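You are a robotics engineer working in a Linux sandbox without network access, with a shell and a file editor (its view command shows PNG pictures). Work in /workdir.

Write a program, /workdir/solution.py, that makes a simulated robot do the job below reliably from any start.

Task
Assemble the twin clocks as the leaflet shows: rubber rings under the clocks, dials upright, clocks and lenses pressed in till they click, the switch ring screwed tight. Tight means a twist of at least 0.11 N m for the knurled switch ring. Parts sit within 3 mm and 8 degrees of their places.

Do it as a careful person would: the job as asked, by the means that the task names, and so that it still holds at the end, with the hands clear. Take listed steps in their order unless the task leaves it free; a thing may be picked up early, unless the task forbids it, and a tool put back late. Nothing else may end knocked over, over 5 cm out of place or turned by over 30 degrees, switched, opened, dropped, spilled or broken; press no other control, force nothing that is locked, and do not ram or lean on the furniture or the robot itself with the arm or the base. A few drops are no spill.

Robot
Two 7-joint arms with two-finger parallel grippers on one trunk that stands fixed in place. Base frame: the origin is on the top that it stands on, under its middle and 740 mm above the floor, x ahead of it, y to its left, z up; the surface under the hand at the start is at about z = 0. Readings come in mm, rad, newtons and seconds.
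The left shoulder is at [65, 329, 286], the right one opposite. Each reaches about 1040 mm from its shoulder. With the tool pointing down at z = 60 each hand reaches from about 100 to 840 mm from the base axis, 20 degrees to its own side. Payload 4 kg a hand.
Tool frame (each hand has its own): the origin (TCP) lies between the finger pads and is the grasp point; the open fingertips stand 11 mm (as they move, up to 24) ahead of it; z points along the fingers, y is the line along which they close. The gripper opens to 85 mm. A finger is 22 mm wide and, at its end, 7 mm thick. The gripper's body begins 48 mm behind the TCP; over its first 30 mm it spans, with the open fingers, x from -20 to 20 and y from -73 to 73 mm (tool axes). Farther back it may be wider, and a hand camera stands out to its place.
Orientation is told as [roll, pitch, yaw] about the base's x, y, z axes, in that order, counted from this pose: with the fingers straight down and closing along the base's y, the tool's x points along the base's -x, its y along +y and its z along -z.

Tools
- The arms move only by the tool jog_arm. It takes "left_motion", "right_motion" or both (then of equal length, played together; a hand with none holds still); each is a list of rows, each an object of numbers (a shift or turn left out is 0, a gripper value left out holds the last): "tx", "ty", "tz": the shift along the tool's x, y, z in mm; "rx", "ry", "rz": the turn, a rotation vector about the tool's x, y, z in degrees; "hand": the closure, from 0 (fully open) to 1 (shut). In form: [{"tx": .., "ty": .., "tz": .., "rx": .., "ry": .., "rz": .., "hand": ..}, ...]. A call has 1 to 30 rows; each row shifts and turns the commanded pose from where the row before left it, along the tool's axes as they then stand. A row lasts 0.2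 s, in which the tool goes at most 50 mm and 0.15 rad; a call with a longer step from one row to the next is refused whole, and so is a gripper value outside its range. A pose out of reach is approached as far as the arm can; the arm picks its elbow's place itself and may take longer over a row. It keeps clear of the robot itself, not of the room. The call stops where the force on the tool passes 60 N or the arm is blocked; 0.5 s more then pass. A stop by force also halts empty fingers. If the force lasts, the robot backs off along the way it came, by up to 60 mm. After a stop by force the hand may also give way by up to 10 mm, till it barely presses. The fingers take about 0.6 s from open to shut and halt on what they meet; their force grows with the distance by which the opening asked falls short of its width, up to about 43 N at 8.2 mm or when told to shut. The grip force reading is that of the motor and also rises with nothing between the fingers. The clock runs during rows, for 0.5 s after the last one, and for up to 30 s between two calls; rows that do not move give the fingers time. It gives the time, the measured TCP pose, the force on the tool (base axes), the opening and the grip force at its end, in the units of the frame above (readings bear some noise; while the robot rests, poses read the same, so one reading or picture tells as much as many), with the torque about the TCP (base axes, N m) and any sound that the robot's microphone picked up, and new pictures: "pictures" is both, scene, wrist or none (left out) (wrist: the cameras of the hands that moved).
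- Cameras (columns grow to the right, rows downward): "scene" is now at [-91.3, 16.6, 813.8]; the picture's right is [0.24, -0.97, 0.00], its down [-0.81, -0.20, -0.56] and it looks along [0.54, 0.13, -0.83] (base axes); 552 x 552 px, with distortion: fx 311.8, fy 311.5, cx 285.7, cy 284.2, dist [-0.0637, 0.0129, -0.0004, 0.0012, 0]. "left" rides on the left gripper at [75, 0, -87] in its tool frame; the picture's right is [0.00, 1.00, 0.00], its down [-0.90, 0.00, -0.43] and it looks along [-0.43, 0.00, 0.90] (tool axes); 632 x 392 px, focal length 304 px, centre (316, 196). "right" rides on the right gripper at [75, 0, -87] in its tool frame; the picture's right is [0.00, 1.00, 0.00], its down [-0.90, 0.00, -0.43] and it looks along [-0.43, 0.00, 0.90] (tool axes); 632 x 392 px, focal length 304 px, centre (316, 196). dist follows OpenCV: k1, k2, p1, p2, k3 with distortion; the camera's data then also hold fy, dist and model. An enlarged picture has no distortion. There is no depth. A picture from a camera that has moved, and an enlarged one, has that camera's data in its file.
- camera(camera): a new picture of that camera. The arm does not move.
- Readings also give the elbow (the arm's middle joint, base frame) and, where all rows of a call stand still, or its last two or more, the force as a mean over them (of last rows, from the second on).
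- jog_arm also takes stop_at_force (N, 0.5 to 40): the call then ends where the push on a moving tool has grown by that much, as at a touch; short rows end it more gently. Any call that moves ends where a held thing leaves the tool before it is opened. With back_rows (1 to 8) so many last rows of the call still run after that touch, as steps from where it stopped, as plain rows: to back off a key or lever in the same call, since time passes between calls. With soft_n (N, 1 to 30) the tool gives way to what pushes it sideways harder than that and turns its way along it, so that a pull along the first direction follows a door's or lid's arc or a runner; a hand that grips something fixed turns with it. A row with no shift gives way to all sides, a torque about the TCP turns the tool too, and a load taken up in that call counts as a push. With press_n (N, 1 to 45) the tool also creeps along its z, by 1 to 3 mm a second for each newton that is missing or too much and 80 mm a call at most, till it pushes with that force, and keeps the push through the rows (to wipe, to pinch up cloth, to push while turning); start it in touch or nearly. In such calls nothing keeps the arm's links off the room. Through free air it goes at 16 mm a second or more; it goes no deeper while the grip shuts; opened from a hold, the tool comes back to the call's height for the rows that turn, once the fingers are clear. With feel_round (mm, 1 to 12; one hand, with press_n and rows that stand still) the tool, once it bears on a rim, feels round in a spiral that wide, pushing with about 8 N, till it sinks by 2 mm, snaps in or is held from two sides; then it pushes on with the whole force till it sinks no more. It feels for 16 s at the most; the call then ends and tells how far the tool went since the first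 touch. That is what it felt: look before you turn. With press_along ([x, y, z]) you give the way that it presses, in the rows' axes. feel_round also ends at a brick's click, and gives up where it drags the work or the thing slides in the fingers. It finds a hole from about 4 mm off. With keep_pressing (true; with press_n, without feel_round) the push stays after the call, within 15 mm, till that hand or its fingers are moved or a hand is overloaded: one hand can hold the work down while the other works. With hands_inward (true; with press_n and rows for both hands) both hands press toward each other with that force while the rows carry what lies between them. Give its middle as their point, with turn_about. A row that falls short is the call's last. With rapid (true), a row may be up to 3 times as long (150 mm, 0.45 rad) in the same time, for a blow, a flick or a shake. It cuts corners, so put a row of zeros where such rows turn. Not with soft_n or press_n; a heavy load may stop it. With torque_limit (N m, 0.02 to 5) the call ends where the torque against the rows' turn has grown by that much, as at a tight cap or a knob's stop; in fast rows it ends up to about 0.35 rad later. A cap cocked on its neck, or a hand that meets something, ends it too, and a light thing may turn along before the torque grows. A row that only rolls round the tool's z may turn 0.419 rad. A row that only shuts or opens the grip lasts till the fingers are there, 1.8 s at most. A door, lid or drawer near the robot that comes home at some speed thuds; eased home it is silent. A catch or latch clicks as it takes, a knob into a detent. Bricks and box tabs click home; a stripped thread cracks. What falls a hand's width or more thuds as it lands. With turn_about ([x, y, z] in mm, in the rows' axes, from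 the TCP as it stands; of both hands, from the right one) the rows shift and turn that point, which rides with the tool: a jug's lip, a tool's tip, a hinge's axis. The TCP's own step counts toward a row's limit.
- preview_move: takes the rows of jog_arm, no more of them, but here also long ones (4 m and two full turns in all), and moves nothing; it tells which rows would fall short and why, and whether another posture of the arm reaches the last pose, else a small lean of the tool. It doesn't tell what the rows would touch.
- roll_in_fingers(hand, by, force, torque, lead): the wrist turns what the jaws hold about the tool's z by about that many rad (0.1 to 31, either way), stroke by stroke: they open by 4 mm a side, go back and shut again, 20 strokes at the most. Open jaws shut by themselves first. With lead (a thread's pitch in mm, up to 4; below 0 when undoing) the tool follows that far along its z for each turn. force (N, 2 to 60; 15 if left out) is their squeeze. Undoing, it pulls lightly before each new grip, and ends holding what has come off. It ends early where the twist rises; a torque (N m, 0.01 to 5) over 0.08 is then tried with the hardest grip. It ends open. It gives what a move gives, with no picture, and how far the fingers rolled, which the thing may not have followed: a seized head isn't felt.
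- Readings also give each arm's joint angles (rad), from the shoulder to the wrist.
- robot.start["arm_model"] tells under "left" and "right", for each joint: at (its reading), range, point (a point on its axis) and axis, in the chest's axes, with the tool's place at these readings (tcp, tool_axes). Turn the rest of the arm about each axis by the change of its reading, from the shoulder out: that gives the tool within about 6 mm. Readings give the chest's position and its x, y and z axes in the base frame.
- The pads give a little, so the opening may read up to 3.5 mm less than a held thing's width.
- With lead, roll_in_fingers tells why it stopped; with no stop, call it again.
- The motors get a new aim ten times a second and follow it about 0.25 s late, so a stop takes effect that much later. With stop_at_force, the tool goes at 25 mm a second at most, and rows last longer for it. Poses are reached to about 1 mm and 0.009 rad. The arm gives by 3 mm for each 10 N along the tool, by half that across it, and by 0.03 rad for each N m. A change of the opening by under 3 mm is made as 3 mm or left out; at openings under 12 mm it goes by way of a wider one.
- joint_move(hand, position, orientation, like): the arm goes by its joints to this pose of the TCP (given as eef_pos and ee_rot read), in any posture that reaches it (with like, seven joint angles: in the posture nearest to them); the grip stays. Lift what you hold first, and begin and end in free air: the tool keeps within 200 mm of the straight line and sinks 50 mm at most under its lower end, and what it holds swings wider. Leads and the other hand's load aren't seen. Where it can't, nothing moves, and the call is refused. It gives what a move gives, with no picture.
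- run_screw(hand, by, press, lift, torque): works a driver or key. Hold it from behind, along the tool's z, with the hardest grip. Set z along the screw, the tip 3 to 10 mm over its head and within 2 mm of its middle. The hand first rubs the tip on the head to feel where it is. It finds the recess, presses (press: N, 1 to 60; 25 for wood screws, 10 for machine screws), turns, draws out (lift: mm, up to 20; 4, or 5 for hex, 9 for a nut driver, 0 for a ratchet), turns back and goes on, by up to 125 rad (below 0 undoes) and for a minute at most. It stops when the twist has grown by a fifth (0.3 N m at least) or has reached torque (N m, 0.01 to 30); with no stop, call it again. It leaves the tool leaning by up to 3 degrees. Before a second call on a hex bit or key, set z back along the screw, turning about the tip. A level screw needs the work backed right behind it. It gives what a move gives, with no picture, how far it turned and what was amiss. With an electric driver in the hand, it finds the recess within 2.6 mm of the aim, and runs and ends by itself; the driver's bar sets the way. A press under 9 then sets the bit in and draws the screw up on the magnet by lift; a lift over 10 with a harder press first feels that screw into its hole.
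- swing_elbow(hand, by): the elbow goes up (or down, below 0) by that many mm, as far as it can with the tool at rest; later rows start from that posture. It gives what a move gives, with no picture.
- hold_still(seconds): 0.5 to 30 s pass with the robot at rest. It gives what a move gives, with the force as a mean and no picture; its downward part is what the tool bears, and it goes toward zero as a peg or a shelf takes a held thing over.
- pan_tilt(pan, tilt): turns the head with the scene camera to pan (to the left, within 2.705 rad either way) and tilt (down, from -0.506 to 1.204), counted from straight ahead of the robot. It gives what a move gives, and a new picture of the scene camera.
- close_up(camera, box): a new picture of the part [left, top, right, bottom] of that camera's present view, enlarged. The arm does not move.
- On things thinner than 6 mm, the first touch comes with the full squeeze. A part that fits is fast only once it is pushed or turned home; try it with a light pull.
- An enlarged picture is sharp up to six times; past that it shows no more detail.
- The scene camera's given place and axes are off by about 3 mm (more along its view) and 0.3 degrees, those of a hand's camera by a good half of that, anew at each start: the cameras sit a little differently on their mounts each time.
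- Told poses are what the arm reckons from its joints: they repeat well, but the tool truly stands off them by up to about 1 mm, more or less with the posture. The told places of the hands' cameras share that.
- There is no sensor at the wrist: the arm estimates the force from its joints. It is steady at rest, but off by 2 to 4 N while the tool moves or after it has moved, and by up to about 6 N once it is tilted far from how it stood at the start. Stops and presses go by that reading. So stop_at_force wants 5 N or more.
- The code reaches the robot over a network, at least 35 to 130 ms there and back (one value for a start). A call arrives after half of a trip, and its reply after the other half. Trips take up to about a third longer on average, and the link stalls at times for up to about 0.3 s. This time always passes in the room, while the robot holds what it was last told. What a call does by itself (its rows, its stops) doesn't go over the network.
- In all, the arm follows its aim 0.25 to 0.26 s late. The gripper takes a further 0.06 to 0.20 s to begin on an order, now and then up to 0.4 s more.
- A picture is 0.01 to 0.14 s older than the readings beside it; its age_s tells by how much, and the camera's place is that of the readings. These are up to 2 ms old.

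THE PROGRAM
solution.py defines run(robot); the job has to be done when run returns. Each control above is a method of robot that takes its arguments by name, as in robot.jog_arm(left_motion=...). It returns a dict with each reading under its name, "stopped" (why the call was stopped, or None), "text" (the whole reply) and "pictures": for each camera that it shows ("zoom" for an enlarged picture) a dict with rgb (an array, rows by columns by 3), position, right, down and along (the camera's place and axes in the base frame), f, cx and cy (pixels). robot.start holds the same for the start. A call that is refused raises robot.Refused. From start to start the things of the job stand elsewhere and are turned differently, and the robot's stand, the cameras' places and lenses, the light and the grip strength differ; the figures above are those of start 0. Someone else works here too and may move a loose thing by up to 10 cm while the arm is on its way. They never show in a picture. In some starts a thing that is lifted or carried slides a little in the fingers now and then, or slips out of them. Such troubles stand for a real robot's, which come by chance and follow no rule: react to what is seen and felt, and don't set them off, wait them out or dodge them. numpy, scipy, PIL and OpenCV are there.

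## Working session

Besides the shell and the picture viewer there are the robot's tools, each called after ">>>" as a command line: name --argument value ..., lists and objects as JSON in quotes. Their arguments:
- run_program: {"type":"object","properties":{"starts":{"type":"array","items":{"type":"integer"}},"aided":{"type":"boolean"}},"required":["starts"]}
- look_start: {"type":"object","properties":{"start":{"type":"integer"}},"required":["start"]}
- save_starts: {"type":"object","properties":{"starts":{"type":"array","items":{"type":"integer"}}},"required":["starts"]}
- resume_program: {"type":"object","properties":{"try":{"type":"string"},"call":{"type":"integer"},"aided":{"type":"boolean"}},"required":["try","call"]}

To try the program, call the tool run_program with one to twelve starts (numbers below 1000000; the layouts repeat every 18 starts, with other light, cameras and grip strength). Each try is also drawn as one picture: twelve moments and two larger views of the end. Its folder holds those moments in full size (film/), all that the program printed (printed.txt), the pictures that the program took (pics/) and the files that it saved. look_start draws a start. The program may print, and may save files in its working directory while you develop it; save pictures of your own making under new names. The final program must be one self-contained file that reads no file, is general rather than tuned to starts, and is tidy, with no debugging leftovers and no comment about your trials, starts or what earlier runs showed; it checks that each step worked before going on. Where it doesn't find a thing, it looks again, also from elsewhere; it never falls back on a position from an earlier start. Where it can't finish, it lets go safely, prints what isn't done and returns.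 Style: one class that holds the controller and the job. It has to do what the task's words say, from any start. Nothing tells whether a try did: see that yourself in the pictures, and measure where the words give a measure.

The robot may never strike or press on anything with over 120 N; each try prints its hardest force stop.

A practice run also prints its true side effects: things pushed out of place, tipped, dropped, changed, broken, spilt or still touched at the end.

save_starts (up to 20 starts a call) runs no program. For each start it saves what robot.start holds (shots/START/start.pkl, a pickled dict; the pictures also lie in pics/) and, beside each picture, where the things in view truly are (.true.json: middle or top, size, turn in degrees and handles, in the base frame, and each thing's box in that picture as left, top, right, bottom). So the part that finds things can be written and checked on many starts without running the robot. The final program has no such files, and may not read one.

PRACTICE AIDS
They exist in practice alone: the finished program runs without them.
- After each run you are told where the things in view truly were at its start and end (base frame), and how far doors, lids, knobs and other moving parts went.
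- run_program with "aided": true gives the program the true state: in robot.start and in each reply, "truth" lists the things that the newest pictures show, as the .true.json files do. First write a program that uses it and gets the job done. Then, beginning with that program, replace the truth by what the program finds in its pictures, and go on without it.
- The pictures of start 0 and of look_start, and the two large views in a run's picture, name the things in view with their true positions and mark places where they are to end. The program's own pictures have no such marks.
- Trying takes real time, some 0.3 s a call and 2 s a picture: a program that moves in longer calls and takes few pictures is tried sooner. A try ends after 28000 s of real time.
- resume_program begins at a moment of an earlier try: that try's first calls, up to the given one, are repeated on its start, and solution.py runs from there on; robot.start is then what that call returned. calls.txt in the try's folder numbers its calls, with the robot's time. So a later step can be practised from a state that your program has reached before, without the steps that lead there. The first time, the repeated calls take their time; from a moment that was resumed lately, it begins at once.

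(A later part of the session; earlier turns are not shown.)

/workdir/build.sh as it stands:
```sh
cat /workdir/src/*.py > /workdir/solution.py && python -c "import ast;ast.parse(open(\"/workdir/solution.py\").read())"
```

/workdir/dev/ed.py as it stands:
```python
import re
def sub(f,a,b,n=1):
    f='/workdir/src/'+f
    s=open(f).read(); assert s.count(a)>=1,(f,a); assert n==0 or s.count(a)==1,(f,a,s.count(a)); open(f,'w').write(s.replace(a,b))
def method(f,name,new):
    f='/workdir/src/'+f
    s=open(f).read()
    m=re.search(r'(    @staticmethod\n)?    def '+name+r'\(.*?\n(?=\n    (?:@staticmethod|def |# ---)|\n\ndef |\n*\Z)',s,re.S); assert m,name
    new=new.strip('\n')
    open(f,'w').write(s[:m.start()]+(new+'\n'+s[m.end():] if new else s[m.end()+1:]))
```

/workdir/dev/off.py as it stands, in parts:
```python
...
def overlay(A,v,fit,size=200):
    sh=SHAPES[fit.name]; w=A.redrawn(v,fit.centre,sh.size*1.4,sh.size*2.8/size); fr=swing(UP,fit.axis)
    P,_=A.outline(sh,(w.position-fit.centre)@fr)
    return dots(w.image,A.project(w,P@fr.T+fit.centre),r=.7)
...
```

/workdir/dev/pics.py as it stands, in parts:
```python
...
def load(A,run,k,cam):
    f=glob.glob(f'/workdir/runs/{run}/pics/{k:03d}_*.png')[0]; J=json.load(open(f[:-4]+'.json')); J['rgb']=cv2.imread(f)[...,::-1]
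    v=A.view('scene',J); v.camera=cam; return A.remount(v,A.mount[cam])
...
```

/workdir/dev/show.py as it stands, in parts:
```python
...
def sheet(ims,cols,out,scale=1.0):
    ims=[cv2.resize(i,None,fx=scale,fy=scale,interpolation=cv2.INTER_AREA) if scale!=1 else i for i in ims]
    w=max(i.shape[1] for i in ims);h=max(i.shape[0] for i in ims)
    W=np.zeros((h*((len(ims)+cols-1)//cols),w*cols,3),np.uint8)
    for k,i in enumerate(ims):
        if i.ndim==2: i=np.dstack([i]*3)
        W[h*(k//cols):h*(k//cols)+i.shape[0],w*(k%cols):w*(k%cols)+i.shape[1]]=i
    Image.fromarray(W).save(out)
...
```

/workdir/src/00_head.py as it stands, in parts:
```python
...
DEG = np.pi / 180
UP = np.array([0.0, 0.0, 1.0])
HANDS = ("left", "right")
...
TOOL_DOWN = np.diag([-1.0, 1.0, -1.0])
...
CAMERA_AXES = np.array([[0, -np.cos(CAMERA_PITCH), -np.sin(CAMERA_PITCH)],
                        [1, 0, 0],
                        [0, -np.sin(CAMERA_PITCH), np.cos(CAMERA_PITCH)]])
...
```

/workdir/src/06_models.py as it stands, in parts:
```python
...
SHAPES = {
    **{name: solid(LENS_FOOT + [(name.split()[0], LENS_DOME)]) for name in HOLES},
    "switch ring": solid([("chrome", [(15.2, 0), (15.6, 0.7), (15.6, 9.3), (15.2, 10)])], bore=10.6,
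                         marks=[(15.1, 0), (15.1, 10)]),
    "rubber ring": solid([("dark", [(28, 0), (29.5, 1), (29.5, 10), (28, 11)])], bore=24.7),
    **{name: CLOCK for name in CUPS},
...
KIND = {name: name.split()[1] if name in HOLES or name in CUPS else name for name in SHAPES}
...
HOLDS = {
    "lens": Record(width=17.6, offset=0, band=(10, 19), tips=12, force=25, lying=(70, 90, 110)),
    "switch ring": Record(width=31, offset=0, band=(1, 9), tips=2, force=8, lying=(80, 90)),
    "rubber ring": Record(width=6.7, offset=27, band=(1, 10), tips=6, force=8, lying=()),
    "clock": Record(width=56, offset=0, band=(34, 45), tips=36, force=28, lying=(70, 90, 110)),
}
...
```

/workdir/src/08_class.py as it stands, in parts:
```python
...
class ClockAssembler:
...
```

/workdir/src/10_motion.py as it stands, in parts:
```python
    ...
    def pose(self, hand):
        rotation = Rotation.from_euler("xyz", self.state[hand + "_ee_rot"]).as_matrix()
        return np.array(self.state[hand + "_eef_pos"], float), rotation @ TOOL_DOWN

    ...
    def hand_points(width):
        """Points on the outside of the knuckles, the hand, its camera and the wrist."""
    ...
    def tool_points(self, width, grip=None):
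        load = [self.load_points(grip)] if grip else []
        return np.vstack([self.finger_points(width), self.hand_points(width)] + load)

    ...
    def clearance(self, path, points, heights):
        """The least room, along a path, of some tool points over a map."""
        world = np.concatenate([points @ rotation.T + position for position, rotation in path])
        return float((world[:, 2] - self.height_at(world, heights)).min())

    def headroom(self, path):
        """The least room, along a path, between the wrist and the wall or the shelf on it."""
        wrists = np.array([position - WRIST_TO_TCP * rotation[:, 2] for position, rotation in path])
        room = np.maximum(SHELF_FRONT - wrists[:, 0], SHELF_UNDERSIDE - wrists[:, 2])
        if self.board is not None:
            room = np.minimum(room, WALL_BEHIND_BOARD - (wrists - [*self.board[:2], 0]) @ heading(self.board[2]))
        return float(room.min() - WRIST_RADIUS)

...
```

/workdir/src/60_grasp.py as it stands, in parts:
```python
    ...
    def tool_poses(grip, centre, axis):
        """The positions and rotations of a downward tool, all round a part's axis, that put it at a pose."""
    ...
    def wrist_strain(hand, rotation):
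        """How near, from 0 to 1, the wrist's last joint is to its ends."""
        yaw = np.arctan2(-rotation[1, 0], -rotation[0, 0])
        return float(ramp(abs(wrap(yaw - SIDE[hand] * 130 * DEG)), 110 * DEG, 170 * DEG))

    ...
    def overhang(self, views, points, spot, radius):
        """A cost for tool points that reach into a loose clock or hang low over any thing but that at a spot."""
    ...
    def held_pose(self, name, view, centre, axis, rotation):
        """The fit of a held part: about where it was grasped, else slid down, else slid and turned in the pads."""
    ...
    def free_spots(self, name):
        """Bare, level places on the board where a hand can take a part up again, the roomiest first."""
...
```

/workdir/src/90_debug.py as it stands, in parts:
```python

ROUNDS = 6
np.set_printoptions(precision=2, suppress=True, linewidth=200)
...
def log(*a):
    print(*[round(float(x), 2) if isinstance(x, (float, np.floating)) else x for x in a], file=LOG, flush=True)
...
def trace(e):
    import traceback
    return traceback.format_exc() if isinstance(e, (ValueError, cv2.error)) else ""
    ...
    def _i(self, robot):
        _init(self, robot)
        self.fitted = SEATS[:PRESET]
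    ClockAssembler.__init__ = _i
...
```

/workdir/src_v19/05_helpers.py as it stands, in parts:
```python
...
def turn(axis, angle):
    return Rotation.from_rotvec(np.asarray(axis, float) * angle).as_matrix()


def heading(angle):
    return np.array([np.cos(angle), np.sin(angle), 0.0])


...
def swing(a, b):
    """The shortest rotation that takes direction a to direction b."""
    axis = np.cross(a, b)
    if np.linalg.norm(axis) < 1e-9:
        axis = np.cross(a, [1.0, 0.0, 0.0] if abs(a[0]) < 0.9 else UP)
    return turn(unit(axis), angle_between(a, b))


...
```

```bash
cd /workdir && cut -c1-240 runs/026_start3/log.txt | head -150
```

```text
spot housing [317.5 152.    0. ] 1.89
calibrate left 3 [318.4  150.35   0.  ] 0.9 [-0.19  0.64  4.01  0.47  0.23  0.15]
calibrate right 3 [318.83 150.47   0.  ] 0.86 [ 0.94 -0.05 -3.25  0.92  0.18 -0.03]
head 0.89
----- switch ring 274.2
survey [ 0.01 -0.03  0.  ] 0.87
examine switch ring [239.07 -40.12  25.  ] -> [237.22 -40.24  23.  ] [-0.  0.  1.] [0.68 0.46 0.57 0.4 ]
   face 0.96 -0.85
   face 0.84 -0.92
options 0 []
options 30 ['r7.1', 'r7.1', 'r7.1', 'r7.1']
grasp right [ 8.    0.   21.91] [0.64 0.   0.77] tool z [ 0.27 -0.58 -0.77] x [-0.32  0.7  -0.64] 48 7.11
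confirm [ 0.33 -0.46  0.  ] [0.48 0.27] 0.4
closed 31.9 31.1 [-0.3, -1.2, 0.6]
width 31.9
width 31.9
in hand [ 0.05  0.08 -0.16] [0.45 0.14] lower [ 0.16 -0.    3.27] 0.41
   askew [ 0.05  0.08 -0.16] 0.48 0.59
   TRUE [ 0.25  0.33 -0.14] tilt 180 yaw -68.0
set down at [275.72  10.34  18.  ] tool z [ 0.66 -0.39 -0.64] axis [ 0.87 -0.5   0.  ]
width 31.9
landed [-0.13 -0.04  0.05]
----- switch ring 308.3
survey [ 0.02 -0.05  0.  ] 0.87
examine switch ring [281.11  13.91  31.  ] -> [278.07  15.62  34.25] [ 0.87 -0.5  -0.  ] [0.34 0.38 0.57 0.4  0.45 0.43]
   face -0.26 0.0
   face 0.27 0.76
   face 0.3 0.42
options 0 []
options 30 ['r4.0', 'r4.1', 'r4.1', 'r4.1']
grasp right [-2.    0.   18.41] [-1.  0. -0.] tool z [-0.  0. -1.] x [-0.87  0.5   0.  ] 48 4.01
confirm [ 0.01  0.06 -0.  ] [0.38 0.44] 0.43
closed 30.7 32.1 [-0.8, 1.0, 1.0]
width 30.7
width 30.7
in hand [-0.3   0.22 -0.19] [0.4  0.38] lower [-0.03 -0.01  0.72] 0.5
   askew [-2.75 -0.01  0.68] 8.43 0.65
   TRUE [-0.13  0.47  0.31] tilt 90 yaw -119.0
set down at [245.88 -49.74  18.  ] tool z [-0.13 -0.22 -0.97] axis [ 0.87 -0.5   0.  ]
width 30.7
landed [ 0.48 -0.21  0.63]
----- switch ring 348.8
survey [ 0.02 -0.02  0.  ] 0.88
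examine switch ring [251.33 -49.91  31.  ] -> [248.   -47.28  34.52] [-0.86  0.51  0.  ] [0.37 0.41 0.57 0.38 0.45 0.41]
   face 0.24 -0.07
   face -0.28 0.47
   face 0.29 -0.16
options 0 []
options 30 ['r2.4', 'l2.6', 'r4.0', 'r4.1']
   objection right [263. -56.  47.] [-0.43  0.25 -0.87] [ 0.75 -0.44 -0.5 ] right hand would fall short: row 20, 21, 22, 23, 24 (row 20: joint 6, 7 at its end (1 is at the shoulder); short by 3.0 mm and 0.087 rad; another posture of the arm
grasp right [-8.    0.   20.41] [ 0.87  0.   -0.5 ] tool z [-0.43  0.25 -0.87] x [ 0.75 -0.44 -0.5 ] 48 2.36
confirm [-0.05 -0.06  0.  ] [0.44 0.3 ] 0.65
closed 31.2 31.6 [-0.1, 0.9, 1.1]
width 31.2
width 31.2
in hand [-0.58  0.14 -0.31] [0.49 0.19] lower [0.36 0.   3.51] 0.16
   askew [-4.12  0.02  2.36] 40.06 0.62
   TRUE [ 0.07  0.38 -0.55] tilt 90 yaw -120.0
set down at [290.72  10.38  18.  ] tool z [ 0.75 -0.43 -0.5 ] axis [-0. -0.  1.]
width 31.2
landed [-0.49 -0.28  0.18]
----- switch ring 393.9
survey [ 0.04 -0.01  0.  ] 0.88
examine switch ring [292.13  10.53  25.  ] -> [290.77  10.27  23.  ] [-0.  0.  1.] [0.77 0.45 0.53 0.4 ]
   face 0.95 1.0
   face 0.84 1.0
options 30 ['r0.8', 'r0.8', 'r0.8', 'r0.8']
grasp right [ 0.    0.   20.41] [ 0.  0. -1.] tool z [ 0. -0. -1.] x [-0.36  0.93 -0.  ] 48 0.75
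confirm [-0.24 -0.18  0.  ] [0.71 0.42] 0.21
closed 31.9 31.6 [0.5, 1.0, 1.4]
width 31.9
sight seat [ 0.28  0.26 -0.01] 0.87
width 31.9
in hand [ 0.25  0.41 -1.39] [0.5  0.36] lower [ 0.01 -0.02  4.12] 0.37
   askew [-5.29 -0.1   5.72] 7.83 0.72
   TRUE [-0.81  0.39 -0.49] tilt 0 yaw -73.0
width 31.7
enter foot 90.5 90.0 [ -0.29   0.11 -68.7 ] [-0.8, -1.1, 2.3] []
press 8 {} [251.7 150.7 114.3] [ -0.29   0.29 -68.7 ] [-1.2, -1.3, 8.3] []
pressed foot 90.5 86.0
roll [252.  150.1 112.3] ['fingers rolled: 10.001']
roll [251.9 150.  111.3] ['fingers rolled: 8.657', 'stopped: the twist at the wrist rose to the torque asked for']
   TRUE [-0.11 -0.6   0.  ] tilt 0 yaw -77.0
sits? switch ring [-0.61 -0.02  0.68] 0.54 [0.66 0.45 0.62 0.4 ]
```

>>> resume_program --try "024_start3" --call 290 --aided true

```text
start 3: the program ran to its end; ended at 1140 s after 310 calls; force stops 0; side effects: none; picture: runs/027_start3/film.png
truly, at the start (base frame, mm): clock housing middle [319.0, 150.0, 59.0], turned -90.0 degrees; rubber mounting ring middle [361.0, 385.0, 24.0], turned -90.0 degrees; rubber mounting ring middle [361.0, 293.0, 24.0], turned -90.0 degrees; green lamp lens middle [222.0, 316.0, 30.0], turned -88.0 degrees; orange lamp lens middle [295.0, 329.0, 30.0], turned 93.0 degrees; blue lamp lens middle [214.0, 387.0, 30.0], turned 89.0 degrees; black speedometer middle [394.0, -95.0, 42.0], turned -53.0 degrees; white rev counter middle [413.0, 6.0, 42.0], turned 3.0 degrees; knurled switch ring middle [266.0, -30.0, 23.0], turned -90.0 degrees; clock parts board middle [321.0, 150.0, 13.0], turned -90.0 degrees; water tub middle [516.0, 650.0, 28.0], turned -90.0 degrees; clocks leaflet middle [574.0, 182.0, 133.0], turned -90.0 degrees
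truly, at the end (base frame, mm): clock housing middle [319.0, 150.0, 59.0], turned -90.0 degrees; rubber mounting ring middle [361.0, 385.0, 24.0], turned -90.0 degrees; rubber mounting ring middle [361.0, 293.0, 24.0], turned -90.0 degrees; green lamp lens middle [303.0, 186.0, 79.0], turned -85.0 degrees; orange lamp lens middle [303.0, 150.0, 79.0], turned 94.0 degrees; blue lamp lens middle [304.0, 114.0, 79.0], turned 113.0 degrees; black speedometer middle [334.0, -59.0, 42.0], turned -54.0 degrees; white rev counter middle [413.0, 6.0, 42.0], turned 3.0 degrees; knurled switch ring middle [263.0, -2.0, 34.0], turned 60.0 degrees; yellow duster middle [359.0, -393.0, 22.0], its own corners [[418.0, -370.0, 5.0], [465.0, -434.0, 17.0], [309.0, -335.0, 43.0], [354.0, -303.0, 1.0]], 20% lying open; water tub middle [516.0, 650.0, 28.0], turned -90.0 degrees; clock parts board middle [321.0, 150.0, 13.0], turned -90.0 degrees
Not done: switch ring
```

```bash
cd /workdir && cut -c1-240 runs/027_start3/log.txt | head -150; sed -n 285,296p runs/027_start3/calls.txt; tail -3 runs/027_start3/calls.txt
```

```text
spot housing [317.5 152.    0. ] 1.88
calibrate left 3 [318.87 150.     0.01] 0.92 [-0.23  0.74  3.98  0.02  0.34  0.2 ]
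calibrate right 3 [319.44 150.25   0.01] 0.84 [ 1.06 -0.48 -3.18  1.17  0.6   0.22]
head 0.87
----- switch ring 761.7
survey [-0.03  0.02 -0.  ] 0.88
examine switch ring [224.39 552.    13.  ] -> [223.11 571.27  25.59] [ 0.82 -0.11  0.56] [0.   0.   0.01 0.  ]
examine switch ring [387.71 153.    79.  ] -> [380.03 167.88  93.18] [-0.3   0.95  0.04] [0.32 0.39 0.24 0.38 0.15 0.43]
survey [-0.  0. -0.] 0.87
examine switch ring [ 54.53 473.38  13.  ] -> [ 36.64 484.33  33.71] [ 1.    0.03 -0.01] [0.01 0.   0.02 0.  ]
examine switch ring [331.08 -65.96  31.  ] -> [327.55 -77.2   51.62] [-0.26 -0.97  0.03] [0.27 0.36 0.22 0.44 0.32 0.4 ]
examine switch ring [459.56 572.86  13.  ] -> [488.34 577.28  15.4 ] [-0.01 -1.   -0.01] [0.18 0.34 0.13 0.37 0.05 0.33]
examine switch ring [464.63 -44.24  13.  ] -> [444.43 -64.36  28.85] [-0.82  0.07  0.57] [0.07 0.   0.42 0.  ]
examine switch ring [ 350.78 -313.82   13.  ] -> [ 341.87 -306.44   14.43] [0.58 0.81 0.04] [0.29 0.   0.25 0.  ]
examine switch ring [ 424.77 -348.33   13.  ] -> [ 433.2  -341.7    11.85] [0.57 0.82 0.02] [0.18 0.   0.26 0.  ]
examine switch ring [355.62 -82.55  31.  ] -> [344.87 -73.27  59.91] [-0.62  0.78 -0.01] [0.25 0.32 0.23 0.41 0.24 0.35]
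examine switch ring [254.94 224.74  39.  ] -> [264.45 191.98  50.46] [ 0.58 -0.81  0.05] [0.08 0.45 0.28 0.3  0.14 0.43]
examine switch ring [250.26  79.58  39.  ] -> [260.43  72.03  30.7 ] [ 0.02 -1.   -0.04] [0.12 0.01 0.54 0.01]
examine switch ring [252.44 149.81  91.  ] -> [252.37 148.77  92.5 ] [0. 0. 1.] [0.53 0.4  0.4  0.38]
   face 0.84 -0.04
   face 0.84 -0.99
options 0 []
options 30 ['r6.2', 'r6.3', 'r6.4', 'l6.5']
   objection right [239. 149. 102.] [ 0.86 -0.04 -0.5 ] [ 0.5  -0.03  0.87] right hand would fall short: row 8 (row 8: the arm would meet the robot's body; short by 5.0 mm and 0.14 rad; another posture of the arm reaches the last pose)
   objection right [239. 149. 102.] [ 0.86 -0.04 -0.5 ] [ 0.5  -0.03  0.87] right hand would fall short: row 2, 3, 4, 5, 6, 7, 8, 9, 10, 11, 12, 13, 14, 15, 16, 17, 18, 19, 20, 21, 22, 23, 24, 25, 26, 27, 28, 29, 30 (row 2: the arm would me
   objection right [239. 149. 102.] [ 0.86 -0.04 -0.5 ] [ 0.5  -0.03  0.87] right hand would fall short: row 23 (row 23: the arm would meet the robot's body; short by 9.0 mm and 0.052 rad; another posture of the arm reaches the last pose)
   objection right [239. 149. 102.] [ 0.86 -0.04 -0.5 ] [ 0.5  -0.03  0.87] right hand would fall short: row 6, 7, 8, 9, 10, 11, 12, 13, 14, 15, 16, 17, 18, 19, 20, 28 (row 6: joint 7 at its end (1 is at the shoulder); short by 2.0 mm and 0
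grasp right [ 6.    0.   18.41] [0.64 0.   0.77] tool z [-0.64  0.03 -0.77] x [ 0.77 -0.04 -0.64] 48 6.3
confirm [ 3.02  0.37 -0.  ] [0.66 0.24] 0.08
closed 31.2 31.8 [0.1, -1.0, -1.8]
width 31.2
width 31.2
in hand [ 0.2  -0.02  0.6 ] [0.58 0.13] lower [-0.98  0.03  2.36] 0.75
   askew [0.04 0.05 1.4 ] 40.11 0.8
   TRUE [-1.05 -0.18  2.54] tilt 180 yaw 39.0
set down at [260.77  -4.38  18.  ] tool z [ 0.66 -0.38 -0.65] axis [ 0.87 -0.5   0.  ]
width 31.2
   touch [ 0.02 -0.08  2.35] [-1.2, -0.9, 4.8] stopped in row 7 (right hand): the force on the tool changed by as much as was asked; the commanded pose now lies on the row's line, as far along as t
landed [0.02 0.02 1.65]
----- switch ring 928.1
survey [-0.09 -0.07  0.  ] 0.87
examine switch ring [263.33  -8.42  31.  ] -> [259.81  -5.5   34.54] [ 0.87 -0.49 -0.  ] [0.37 0.39 0.57 0.41 0.48 0.43]
   face -0.25 -0.1
   face 0.29 0.79
   face 0.3 0.55
options 0 []
options 30 ['r4.0', 'r4.1', 'r4.1', 'r4.1']
grasp right [-2.    0.   18.41] [-1.  0. -0.] tool z [-0.  0. -1.] x [-0.87  0.49  0.  ] 48 4.01
confirm [-0.26  0.03  0.01] [0.39 0.44] 0.38
closed 31.7 31.6 [0.2, 0.4, 3.3]
width 31.7
width 31.7
in hand [-0.18  0.28 -0.28] [0.38 0.39] lower [ 0.   -0.01  3.2 ] 0.35
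   askew [-4.25  0.1   2.38] 7.67 0.65
   TRUE [-0.64 -0.16  0.35] tilt 89 yaw 61.0
set down at [245.9  -79.41  18.  ] tool z [-0.14 -0.22 -0.97] axis [ 0.87 -0.5   0.  ]
width 31.7
landed [0.62 0.44 0.02]
----- switch ring 969.0
survey [-0.06 -0.09  0.  ] 0.88
examine switch ring [251.36 -80.06  31.  ] -> [247.36 -78.3   34.39] [ 0.87 -0.49  0.  ] [0.38 0.38 0.52 0.43 0.55 0.39]
   face -0.25 0.0
   face 0.56 0.85
   face 0.27 0.77
options 0 []
options 30 ['l4.1', 'l4.1', 'l4.1', 'l4.2']
grasp left [-2.    0.   18.41] [ 1.  0. -0.] tool z [ 0. -0. -1.] x [ 0.87 -0.49  0.  ] 48 4.06
confirm [-0.02  0.03 -0.  ] [0.44 0.45] 0.54
closed 31.7 31.9 [-0.3, -1.1, -1.8]
width 31.7
width 31.7
in hand [-0.2   0.43  0.15] [0.51 0.39] lower [-0.04  0.07  0.3 ] 0.8
   askew [-3.73 -0.04  5.16] 0.91 0.73
   TRUE [ 0.56 -0.56  1.31] tilt 90 yaw 61.0
set down at [245.77  -4.41  18.  ] tool z [ 0.  0. -1.] axis [1. 0. 0.]
width 31.7
landed [-0.02 -1.02  1.16]
----- switch ring 1012.4
survey [-0.03 -0.1   0.  ] 0.87
examine switch ring [251.23  -8.73  31.  ] -> [245.86  -6.31  34.38] [ 1.   -0.01  0.  ] [0.22 0.4  0.53 0.45 0.48 0.42]
   face -0.28 0.07
   face 0.48 0.83
   face 0.27 0.4
options 0 []
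options 30 ['r4.1', 'r4.1', 'r4.2', 'r4.4']
grasp right [-2.    0.   18.41] [ 1.  0. -0.] tool z [ 0. -0. -1.] x [ 1.   -0.01  0.  ] 48 4.05
confirm [-0.05  0.    0.  ] [0.23 0.43] 0.38
closed 30.7 31.5 [0.3, 0.4, 0.3]
width 30.7
width 30.7
in hand [ 0.63 -0.    0.02] [0.4 0.4] lower [ 0.   -0.    0.93] 0.78
   askew [ 0.7   0.01 -0.07] 0.12 0.81
   TRUE [ 0.43 -0.2   0.3 ] tilt 90 yaw 90.0
set down at [245.9  -79.41  18.  ] tool z [-0.01 -0.26 -0.97] axis [1. 0. 0.]
width 30.7
landed [-0.15  0.27  0.33]
----- switch ring 1054.7
survey [-0.05 -0.07  0.  ] 0.87
examine switch ring [249.07 -85.13  31.  ] -> [244.83 -83.79  34.16] [ 1. -0.  0.] [0.32 0.4  0.52 0.43 0.61 0.35]
   face -0.31 -0.34
   face 0.51 0.92
   face 0.01 -0.04
options 0 []
options 30 ['l4.1', 'l4.1', 'l4.2', 'l4.3']
grasp left [-2.    0.   18.41] [ 1.  0. -0.] tool z [ 0. -0. -1.] x [ 1. -0.  0.] 48 4.08
confirm [-0.05 -0.05 -0.02] [0.49 0.46] 0.52
closed 30.7 32.3 [0.8, -0.1, -0.7]
width 30.7
width 30.7
in hand [-0.26  0.17 -0.  ] [0.45 0.4 ] lower [-0.05  0.09 -0.21] 0.84
   askew [-0.34  0.17  0.1 ] 0.03 0.85
   TRUE [1.06 0.11 0.7 ] tilt 90 yaw 90.0
Setback: the left arm was stopped on its way: stopped in row 3 (left hand): the held thing left the tool; the commanded pose is now the measured one 
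recover width 0.0 [247.1 -18.8 126.5] []
----- switch ring 1095.3
survey [-0.06 -0.13  0.  ] 0.88
examine switch ring [259.48  47.2   31.  ] -> [254.67  50.15  33.81] [ 1.   -0.08  0.  ] [0.37 0.4  0.57 0.45 0.52 0.42]
   face -0.28 -0.17
   face 0.46 0.81
   face 0.28 0.47
options 0 []
options 30 ['r6.6', 'r6.7', 'l7.0', 'l7.0']
grasp right [-2.    0.   18.41] [-1.  0. -0.] tool z [ 0.02  0.26 -0.97] x [-1.    0.08 -0.  ] 48 6.59
confirm [-0.17 -0.02  0.01] [0.41 0.43] 0.33
closed 31.9 31.3 [-0.8, 0.6, 0.8]
width 31.9
width 31.9
in hand [-0.76  0.28 -0.11] [0.37 0.38] lower [ 0.   -0.02  2.99] 0.29
   askew [-4.87 -0.11  5.13] 0.51 0.64
   TRUE [-2.06  0.18 -0.17] tilt 90 yaw -93.0
set down at [260.77  -4.38  18.  ] tool z [ 0. -0. -1.] axis [ 0.87 -0.5   0.  ]
width 31.9
landed [ 0.55 -0.17  0.48]
285 714.6 s jog_arm
286 716.0 s jog_arm
287 718.0 s hold_still
288 719.4 s jog_arm
289 719.5 s preview_move
290 722.3 s jog_arm
291 722.3 s preview_move
292 727.9 s jog_arm
293 729.0 s pan_tilt
294 729.3 s close_up
295 729.4 s close_up
296 731.0 s preview_move
598 1137.2 s jog_arm
599 1137.2 s preview_move
600 1140.4 s jog_arm
```

```bash
cd /workdir && python - <<'E'
import sys; sys.path.insert(0,'/workdir/dev')
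from ed import *
method('60_grasp.py','resting_options','''
    def regrasp_cost(self, spot, bearing, width):
        """How awkward it is to take a part that lies at a spot from the side of its top, so as to stand it up."""
        position, rotation = spot + 25 * UP, turn(UP, bearing) @ turn([0, 1, 0], 45 * DEG) @ TOOL_DOWN
        body = self.hand_points(width + 17)
        ease = max(self.ease(hand, position, rotation) for hand in HANDS)
        ease = min(ease, self.headroom([(position, rotation)]) / 70 - 1,
                   self.clearance([(position, rotation)], body, self.heights) / 10)
        if ease <= 0:
            return np.inf
        return 1.5 * (1 - ease) + self.overhang(self.overview, body @ rotation.T + position, spot, 0)

    def resting_options(self):
        """Tool poses that set the held part on a free spot, the best first."""
        grip, hand = self.grip, self.grip.hand
        points = self.tool_points(grip.width + 12)
        here, turned = self.pose(hand)
        bearings = np.arange(0, 360, 30) * DEG
        ways = sorted(self.ways_to_rest(grip, bearings), key=lambda way: way.cost)[:48]
        options = []
        for merit, spot in self.free_spots(grip.name)[:60]:
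            onward = {bearing: 0 if bearing is None else self.regrasp_cost(spot, bearing, grip.width)
                      for bearing in {way.bearing for way in ways}}
            for way in ways:
                position, rotation = spot + way.position, way.rotation
                ease = self.ease(hand, position, rotation)
                if (ease > 0 and self.clearance([(position, rotation)], points, self.heights) > 1.2
                        and self.headroom([(position - 70 * rotation[:, 2], rotation)]) > 0):
                    cost = (way.cost + min(onward[way.bearing], 9) - merit - 1.5 * ease
                            + np.linalg.norm(position - here) / 400 + 0.15 * (3 - np.trace(turned.T @ rotation))
                            + self.wrist_strain(hand, rotation)
                            + self.overhang(self.overview, points @ rotation.T + position, spot, 0))
                    options.append(Record(hand=hand, position=position, rotation=rotation, cost=cost, spot=spot))
        return sorted(options, key=lambda option: option.cost)
''')
method('60_grasp.py','ways_to_rest','''
    def ways_to_rest(self, grip, bearings):
        """Tool poses that stand a held part on level ground at the origin; failing that, those that lay it down."""
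        shape = SHAPES[grip.name]
        points = np.vstack([self.tool_points(grip.width), self.tool_points(grip.width + 12)])

        def ways(bearing, tilt, fall, cost):
            axis = heading(bearing or 0) * np.sin(tilt * DEG) + UP * np.cos(tilt * DEG)
            positions, rotations = self.tool_poses(grip, -UP * (shape.corners @ swing(UP, axis)[2]).min(), axis)
            gaps = np.maximum(1.4 - positions[:, 2] - (rotations[:, 2] @ points.T).min(1), 0)
            return [Record(bearing=bearing, position=position + gap * UP, rotation=rotation,
                           cost=cost * (1 + abs(axis[2]) / 3) + 0.6 * gap / fall + 1.5 * (1 + rotation[2, 2]))
                    for position, rotation, gap in zip(positions, rotations, gaps) if gap <= fall]

        return ways(None, 0, 1.5, 0) or [way for bearing in bearings for tilt in HOLDS[KIND[grip.name]].lying
                                         for way in ways(bearing, tilt, 5, 4)]
''')
E
sh build.sh; grep -n "way\.axis\|\.axis\[2\] < 1" src/*.py; cat dev/t2.py | head -50
```

```text
from off import *
def log(*a): pass
def prep(s):
    A,D=benched(s); S=pickle.load(open(f'/workdir/shots/{s}/start.pkl','rb')); A.state=dict(S); A.overview=D['scene'][1:]
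    return A,D
def show(G,n=5):
    for g in list(ClockAssembler.varied(G,n)):
        print('    ',g.hand[0],'%.2f'%g.cost,g.position.round(),'z',g.rotation[:,2],'x',g.rotation[:,0],g.opening,*( (g.grip.centre,g.grip.axis) if hasattr(g,'grip') else (g.way,)))
if __name__=='__main__':
  for s in map(int,sys.argv[1].split(',')):
    A,D=prep(s)
    for t,vs in D['parts']:
        n=NAME[t['name']]
        if t['tilt']>3 or t['centre'][0]<160:
            f=A.settled(A.recognise(n,vs[:3],np.array(t['centre']),12)); f.views=vs; f.needle=None
            seat=[x for x in SEATS if x.part==n][0]
            print(s,n,t['centre'],f.centre,f.axis)
            for ff in (True,False):
                t0=time.time(); G=A.grasps(f,seat,ff); print('  ',ff,len(G),'%.1fs'%(time.time()-t0)); show(G,4)
                if G: break
            if not G or s==12 and 'orange' in n:
                t0=time.time(); G=A.raking_strokes(f); print('   rake',len(G),'%.1fs'%(time.time()-t0)); show(G,6)
```

```bash
cd /workdir && sed -i 's/^ROUNDS = 6/ROUNDS = 8/' src/90_debug.py; sed -i 's/        self.fitted = SEATS\[:PRESET\]/        self.fitted = SEATS[:PRESET]; self.begun.add(SEATS[PRESET].label)/' src/90_debug.py; sh build.sh
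```

```text
(no output)
```

>>> resume_program --try "024_start3" --call 290 --aided true

```text
start 3: the program ran to its end; ended at 990 s after 123 calls; force stops 0; side effects: none; picture: runs/028_start3/film.png
truly, at the start (base frame, mm): clock housing middle [319.0, 150.0, 59.0], turned -90.0 degrees; rubber mounting ring middle [361.0, 385.0, 24.0], turned -90.0 degrees; rubber mounting ring middle [361.0, 293.0, 24.0], turned -90.0 degrees; green lamp lens middle [222.0, 316.0, 30.0], turned -88.0 degrees; orange lamp lens middle [295.0, 329.0, 30.0], turned 93.0 degrees; blue lamp lens middle [214.0, 387.0, 30.0], turned 89.0 degrees; black speedometer middle [394.0, -95.0, 42.0], turned -53.0 degrees; white rev counter middle [413.0, 6.0, 42.0], turned 3.0 degrees; knurled switch ring middle [266.0, -30.0, 23.0], turned -90.0 degrees; clock parts board middle [321.0, 150.0, 13.0], turned -90.0 degrees; water tub middle [516.0, 650.0, 28.0], turned -90.0 degrees; clocks leaflet middle [574.0, 182.0, 133.0], turned -90.0 degrees
truly, at the end (base frame, mm): clock housing middle [319.0, 150.0, 59.0], turned -90.0 degrees; rubber mounting ring middle [361.0, 385.0, 24.0], turned -90.0 degrees; rubber mounting ring middle [361.0, 293.0, 24.0], turned -90.0 degrees; green lamp lens middle [303.0, 186.0, 79.0], turned -85.0 degrees; orange lamp lens middle [303.0, 150.0, 79.0], turned 94.0 degrees; blue lamp lens middle [304.0, 114.0, 79.0], turned 113.0 degrees; black speedometer middle [334.0, -59.0, 42.0], turned -54.0 degrees; white rev counter middle [413.0, 6.0, 42.0], turned 3.0 degrees; knurled switch ring middle [252.0, 149.0, 91.0], turned -13.0 degrees; yellow duster middle [359.0, -393.0, 22.0], its own corners [[418.0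, -370.0, 5.0], [465.0, -434.0, 17.0], [309.0, -335.0, 43.0], [354.0, -303.0, 1.0]], 20% lying open; water tub middle [516.0, 650.0, 28.0], turned -90.0 degrees; clock parts board middle [321.0, 150.0, 13.0], turned -90.0 degrees
The twin clocks are assembled.
```

```bash
cd /workdir && cut -c1-200 runs/028_start3/log.txt | grep -v objection | head -90; echo; grep -n "Setback" runs/024*/log.txt | cut -c1-200; grep "^press 25\|^press 28\|^press 34" runs/024*/log.txt | grep -vc snap
```

```text
spot housing [317.5 152.    0. ] 1.88
calibrate left 3 [318.89 149.81   0.01] 0.92 [-0.13  0.78  3.82  0.14  0.38  0.18]
calibrate right 3 [318.98 150.31   0.01] 0.86 [ 0.73 -0.07 -2.96  1.34  0.34  0.14]
head 0.87
----- switch ring 762.0
survey [-0.03 -0.03  0.  ] 0.87
examine switch ring [251.98 149.83  91.  ] -> [253.  150.1  92.5] [-0. -0.  1.] [0.66 0.45 0.69 0.4 ]
   face 0.95 -0.98
   face 0.85 -0.9
options 0 []
options 30 ['r5.9', 'r6.2', 'r6.2', 'r6.3']
grasp right [-2.    0.   16.41] [-0.87  0.    0.5 ] tool z [ 0.83 -0.23 -0.5 ] x [ 0.48 -0.13  0.87] 48 5.92
confirm [-0.89 -0.18 -0.  ] [0.66 0.48] 0.1
closed 31.7 31.6 [-0.9, -3.1, 0.5]
width 31.7
width 31.7
in hand [-0.02 -0.24 -0.08] [0.54 0.5 ] lower [-0.94 -0.08  1.44] 1.0
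   askew [-0.02 -0.24 -0.08] 0.16 1.04
   TRUE [-0.57 -0.12  1.61] tilt 179 yaw 38.0
set down at [245.49 -34.5   18.  ] tool z [-0.44 -0.25 -0.86] axis [-0.87 -0.5   0.  ]
width 31.2
landed [0.21 0.38 0.2 ]
----- switch ring 799.2
survey [-0.04 -0.01 -0.  ] 0.88
examine switch ring [247.5  -36.63  31.  ] -> [244.91 -36.78  34.73] [ 0.86  0.51 -0.  ] [0.4  0.38 0.43 0.43 0.52 0.37]
   face -0.25 0.42
   face 0.54 -0.69
   face 0.16 -0.19
options 0 []
options 30 ['l2.6', 'l3.7', 'l3.7', 'r4.0']
grasp left [-8.    0.   20.41] [ 0.87  0.   -0.5 ] tool z [ 0.43  0.25 -0.87] x [-0.75 -0.44 -0.5 ] 48 2.57
confirm [-0.06 -0.01  0.01] [0.45 0.29] 0.58
closed 31.9 32.0 [-0.4, 0.3, 0.2]
width 31.9
width 31.9
in hand [-1.07  0.29  0.02] [0.48 0.2 ] lower [-0.48 -0.01  2.24] 0.28
   askew [-2.84  0.25  3.44] 7.99 0.61
   TRUE [-0.45 -0.03 -0.46] tilt 94 yaw 119.0
set down at [275.38  10.57  18.  ] tool z [ 0.62  0.62 -0.49] axis [ 0. -0.  1.]
width 31.9
landed [-0.28  0.58  0.2 ]
----- switch ring 850.8
survey [-0.07 -0.09 -0.  ] 0.87
examine switch ring [275.06  11.11  25.  ] -> [274.01  11.32  23.  ] [-0.  0.  1.] [0.68 0.45 0.66 0.4 ]
   face 0.95 1.0
   face 0.85 1.0
options 30 ['r0.8', 'r0.8', 'r0.8', 'r0.8']
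grasp right [ 0.    0.   20.41] [ 0.  0. -1.] tool z [ 0. -0. -1.] x [-0.3   0.95 -0.  ] 48 0.75
confirm [ 0.66 -0.03  0.  ] [0.75 0.44] 0.22
closed 31.9 31.9 [-1.6, -2.4, -1.0]
width 31.9
sight seat [-0.05 -0.02 -0.04] 0.86
width 31.9
in hand [-0.24 -0.03 -2.33] [0.55 0.36] lower [ 0.   -0.01  6.04] 0.41
   askew [-1.86 -0.04 -0.39] 0.13 0.88
   TRUE [-1.99  0.59 -0.89] tilt 0 yaw -15.0
width 31.9
enter foot 90.63 90.0 [ -0.11   0.17 -72.19] [-2.7, -0.9, 3.6] []
press 8 {} [251.6 150.9 114.2] [ -0.11   0.17 -72.19] [-2.6, -0.2, 7.5] []
pressed foot 90.63 86.0
roll [251.6 148.6 112.5] ['fingers rolled: 10.001']
roll [252.3 149.2 111.5] ['fingers rolled: 8.657', 'stopped: the twist at the wrist rose to the torque asked for']
   TRUE [ 0.07 -0.85  0.  ] tilt 0 yaw -13.0
sits? switch ring [ 0.16 -0.32  0.27] 0.12 [0.68 0.45 0.63 0.4 ]

runs/024_start17/log.txt:4:Setback: the right camera's pictures of the housing do not agree 
runs/024_start17/log.txt:107:Setback: the right arm was stopped on its way: stopped in row 1 (right hand): the held thing left the tool; the commanded pose is now the measured one 
runs/024_start20/log.txt:14:Setback: the fingers met something on their way to the green lens 
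runs/024_start20/log.txt:26:Setback: the fingers met something on their way to the green lens 
runs/024_start20/log.txt:143:Setback: the left arm was stopped on its way: stopped in row 4 (left hand): the held thing left the tool; the commanded pose is now the measured one 
runs/024_start20/log.txt:152:Setback: the left arm was stopped on its way: stopped in row 4 (left hand): the held thing left the tool; the commanded pose is now the measured one 
runs/024_start26/log.txt:179:Setback: the left arm was stopped on its way: stopped in row 2 (left hand): the held thing left the tool; the commanded pose is now the measured one 
runs/024_start3/log.txt:89:Setback: the right arm was stopped on its way: stopped in row 4 (right hand): the held thing left the tool; the commanded pose is now the measured one 
runs/024_start3/log.txt:112:Setback: the switch ring is not home 
runs/024_start3/log.txt:140:Setback: the switch ring is not home 
runs/024_start3/log.txt:152:Setback: the right arm was stopped on its way: stopped in row 4 (right hand): the held thing left the tool; the commanded pose is now the measured one 
runs/024_start3/log.txt:166:Setback: no switch ring is to be seen 
runs/024_start3/log.txt:179:Setback: no switch ring is to be seen 
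runs/024_start3/log.txt:191:Setback: no switch ring is to be seen 
runs/024_start3/log.txt:204:Setback: no switch ring is to be seen 
runs/024_start3/log.txt:217:Setback: no switch ring is to be seen 
runs/024_start3/log.txt:229:Setback: no switch ring is to be seen 
runs/024_start3/log.txt:242:Setback: no switch ring is to be seen 
runs/024_start3/log.txt:257:Setback: no switch ring is to be seen 
0
```

```bash
cd /workdir/dev && cat > t4.py <<'E'
from pics import *
import re
def nums(s): return np.array(re.findall(r'-?\d+\.?\d*(?:e-?\d+)?',s),float)
def samples(want):
    for d in sorted(glob.glob('/workdir/runs/02[1-9]_*'))+sorted(glob.glob('/workdir/runs/03*')):
        L=open(d+'/log.txt').read().splitlines(); idx=[i for i,l in enumerate(L) if l.startswith('in hand')]
        fs=sorted(glob.glob(d+'/*inhand.pkl'))
        if len(fs)!=len(idx): continue
        for f,i in zip(fs,idx):
            v,fit=pickle.load(open(f,'rb'))
            if want not in fit.name: continue
            T=[l for l in L[i+1:i+3] if 'TRUE' in l]
            if not T: continue
            R=v.told[1]@CAMERA_AXES.T
            g=[l for l in L[:i] if l.startswith('grasp')][-1]
            if abs(fit.axis[2])<0.98: continue
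            cands=[nums(L[i])[:3]]+[nums(L[i].split('lower')[1])[:3]]+([nums(L[i+1])[:3]] if 'askew' in L[i+1] else [])
            yield d.split('/')[-1],f,v,fit,R,cands,nums(T[0])[:3]
if __name__=='__main__':
  A=ClockAssembler(Fake); ims=[]
  for run,f,v,fit,R,cands,T in samples(sys.argv[1]):
    centre=fit.centre-R@cands[0]
    new=A.held_pose(fit.name,v,centre,UP,R)
    print(run,'true',T,'old err',cands[0]-T,'new err',(new.centre-centre)@R-T,new.scores.ravel())
    ims.append(overlay(A,v,new,200))
  sheet(ims[:28],7,'/workdir/v/a.png',1)
E
python t4.py switch
```

```text
021_start0 true [-0.94  0.21 -0.2 ] old err [ 0.47 -0.04 -0.7 ] new err [ 0.98  0.05 -1.25] [0.5  0.36]
021_start12 true [ 0.2  -0.31  0.6 ] old err [-0.31  0.41 -0.66] new err [-0.02  0.46 -0.9 ] [0.44 0.33]
021_start15 true [ 1.84 -0.81  2.1 ] old err [-1.29  0.82 -0.93] new err [-1.59  0.95 -0.4 ] [0.44 0.35]
021_start6 true [ 0.29  0.3  -0.3 ] old err [-0.66  0.24  0.22] new err [-0.41  0.27  0.08] [0.48 0.36]
022_start1 true [-0.12  0.09  0.5 ] old err [ 0.37  0.25 -0.08] new err [ 0.67  0.55 -0.32] [0.44 0.23]
022_start10 true [0.32 0.58 1.  ] old err [-0.31 -0.13 -0.77] new err [ 0.34  0.14 -1.47] [0.49 0.37]
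022_start4 true [-0.55 -0.52  0.4 ] old err [ 0.21  0.94 -0.64] new err [ 0.26  1.07 -0.58] [0.48 0.36]
022_start5 true [-0.12  0.19  0.3 ] old err [-0.04 -0.02 -0.62] new err [ 0.13 -0.   -0.73] [0.48 0.37]
022_start8 true [ 0.23 -0.38  0.1 ] old err [-0.38  0.13 -0.88] new err [-0.61  0.05 -0.48] [0.41 0.36]
022_start9 true [ 1.24 -0.25 -0.59] old err [-1.21  0.31 -0.18] new err [-1.22  0.24 -0.09] [0.31 0.36]
023_start0 true [-0.1  -0.63 -0.4 ] old err [-0.01  0.8  -0.01] new err [0.02 0.88 0.07] [0.46 0.37]
023_start11 true [-0.45  0.34  0.21] old err [ 0.59  0.24 -1.28] new err [ 0.25  0.01 -0.71] [0.48 0.29]
023_start13 true [-0.03  0.71  0.3 ] old err [-0.14 -0.82 -0.93] new err [ 0.21 -0.85 -1.25] [0.45 0.37]
023_start2 true [ 0.94  0.92 -0.31] old err [-0.78 -1.2  -0.2 ] new err [-0.81 -1.14 -0.02] [0.46 0.35]
023_start7 true [ 1.52 -0.88 -0.2 ] old err [-1.71  1.04 -0.69] new err [-1.49  1.   -0.86] [0.45 0.36]
023_start9 true [-1.42  0.18 -0.09] old err [ 0.97 -0.7  -1.63] new err [ 0.74 -0.65 -1.27] [0.48 0.36]
024_start14 true [ 1.27 -0.15 -0.1 ] old err [-1.12 -0.03  0.76] new err [-1.06  0.11  0.78] [0.41 0.37]
024_start16 true [0.49 0.06 0.  ] old err [-0.75  0.59  0.17] new err [-0.36  0.3  -0.16] [0.37 0.36]
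024_start17 true [ 0.04 -0.13 -0.8 ] old err [-0.46  0.52  0.17] new err [-0.03  0.53 -0.19] [0.51 0.36]
024_start20 true [-0.03  0.5   0.2 ] old err [ 0.24 -1.08 -1.34] new err [ 0.19 -1.12 -1.15] [0.44 0.34]
024_start26 true [ 2.24  1.77 -0.88] old err [-2.15 -1.81  0.47] new err [-2.08 -1.87  0.53] [0.41 0.36]
024_start3 true [-0.32  0.07 -0.2 ] old err [ 0.1  -0.01 -0.1 ] new err [ 0.53 -0.   -0.39] [0.47 0.36]
024_start3 true [-1.29  0.05  0.99] old err [ 1.33  0.16 -1.4 ] new err [ 1.26  0.2  -1.4 ] [0.44 0.35]
025_start3 true [ 0.5  -0.65 -0.05] old err [-0.44  0.65  0.81] new err [-0.51  0.68 -0.12] [0.47 0.16]
026_start3 true [ 0.25  0.33 -0.14] old err [-0.2  -0.25 -0.02] new err [-0.22 -0.23  0.02] [0.45 0.16]
026_start3 true [-0.81  0.39 -0.49] old err [ 1.06  0.02 -0.9 ] new err [ 1.05 -0.01 -0.88] [0.5  0.36]
027_start3 true [-1.05 -0.18  2.54] old err [ 1.25  0.16 -1.94] new err [ 1.25  0.11 -1.94] [0.57 0.15]
028_start3 true [-0.57 -0.12  1.61] old err [ 0.55 -0.12 -1.69] new err [ 0.59 -0.11 -1.73] [0.54 0.4 ]
028_start3 true [-1.99  0.59 -0.89] old err [ 1.75 -0.62 -1.44] new err [ 1.34 -0.57 -0.93] [0.55 0.37]
```

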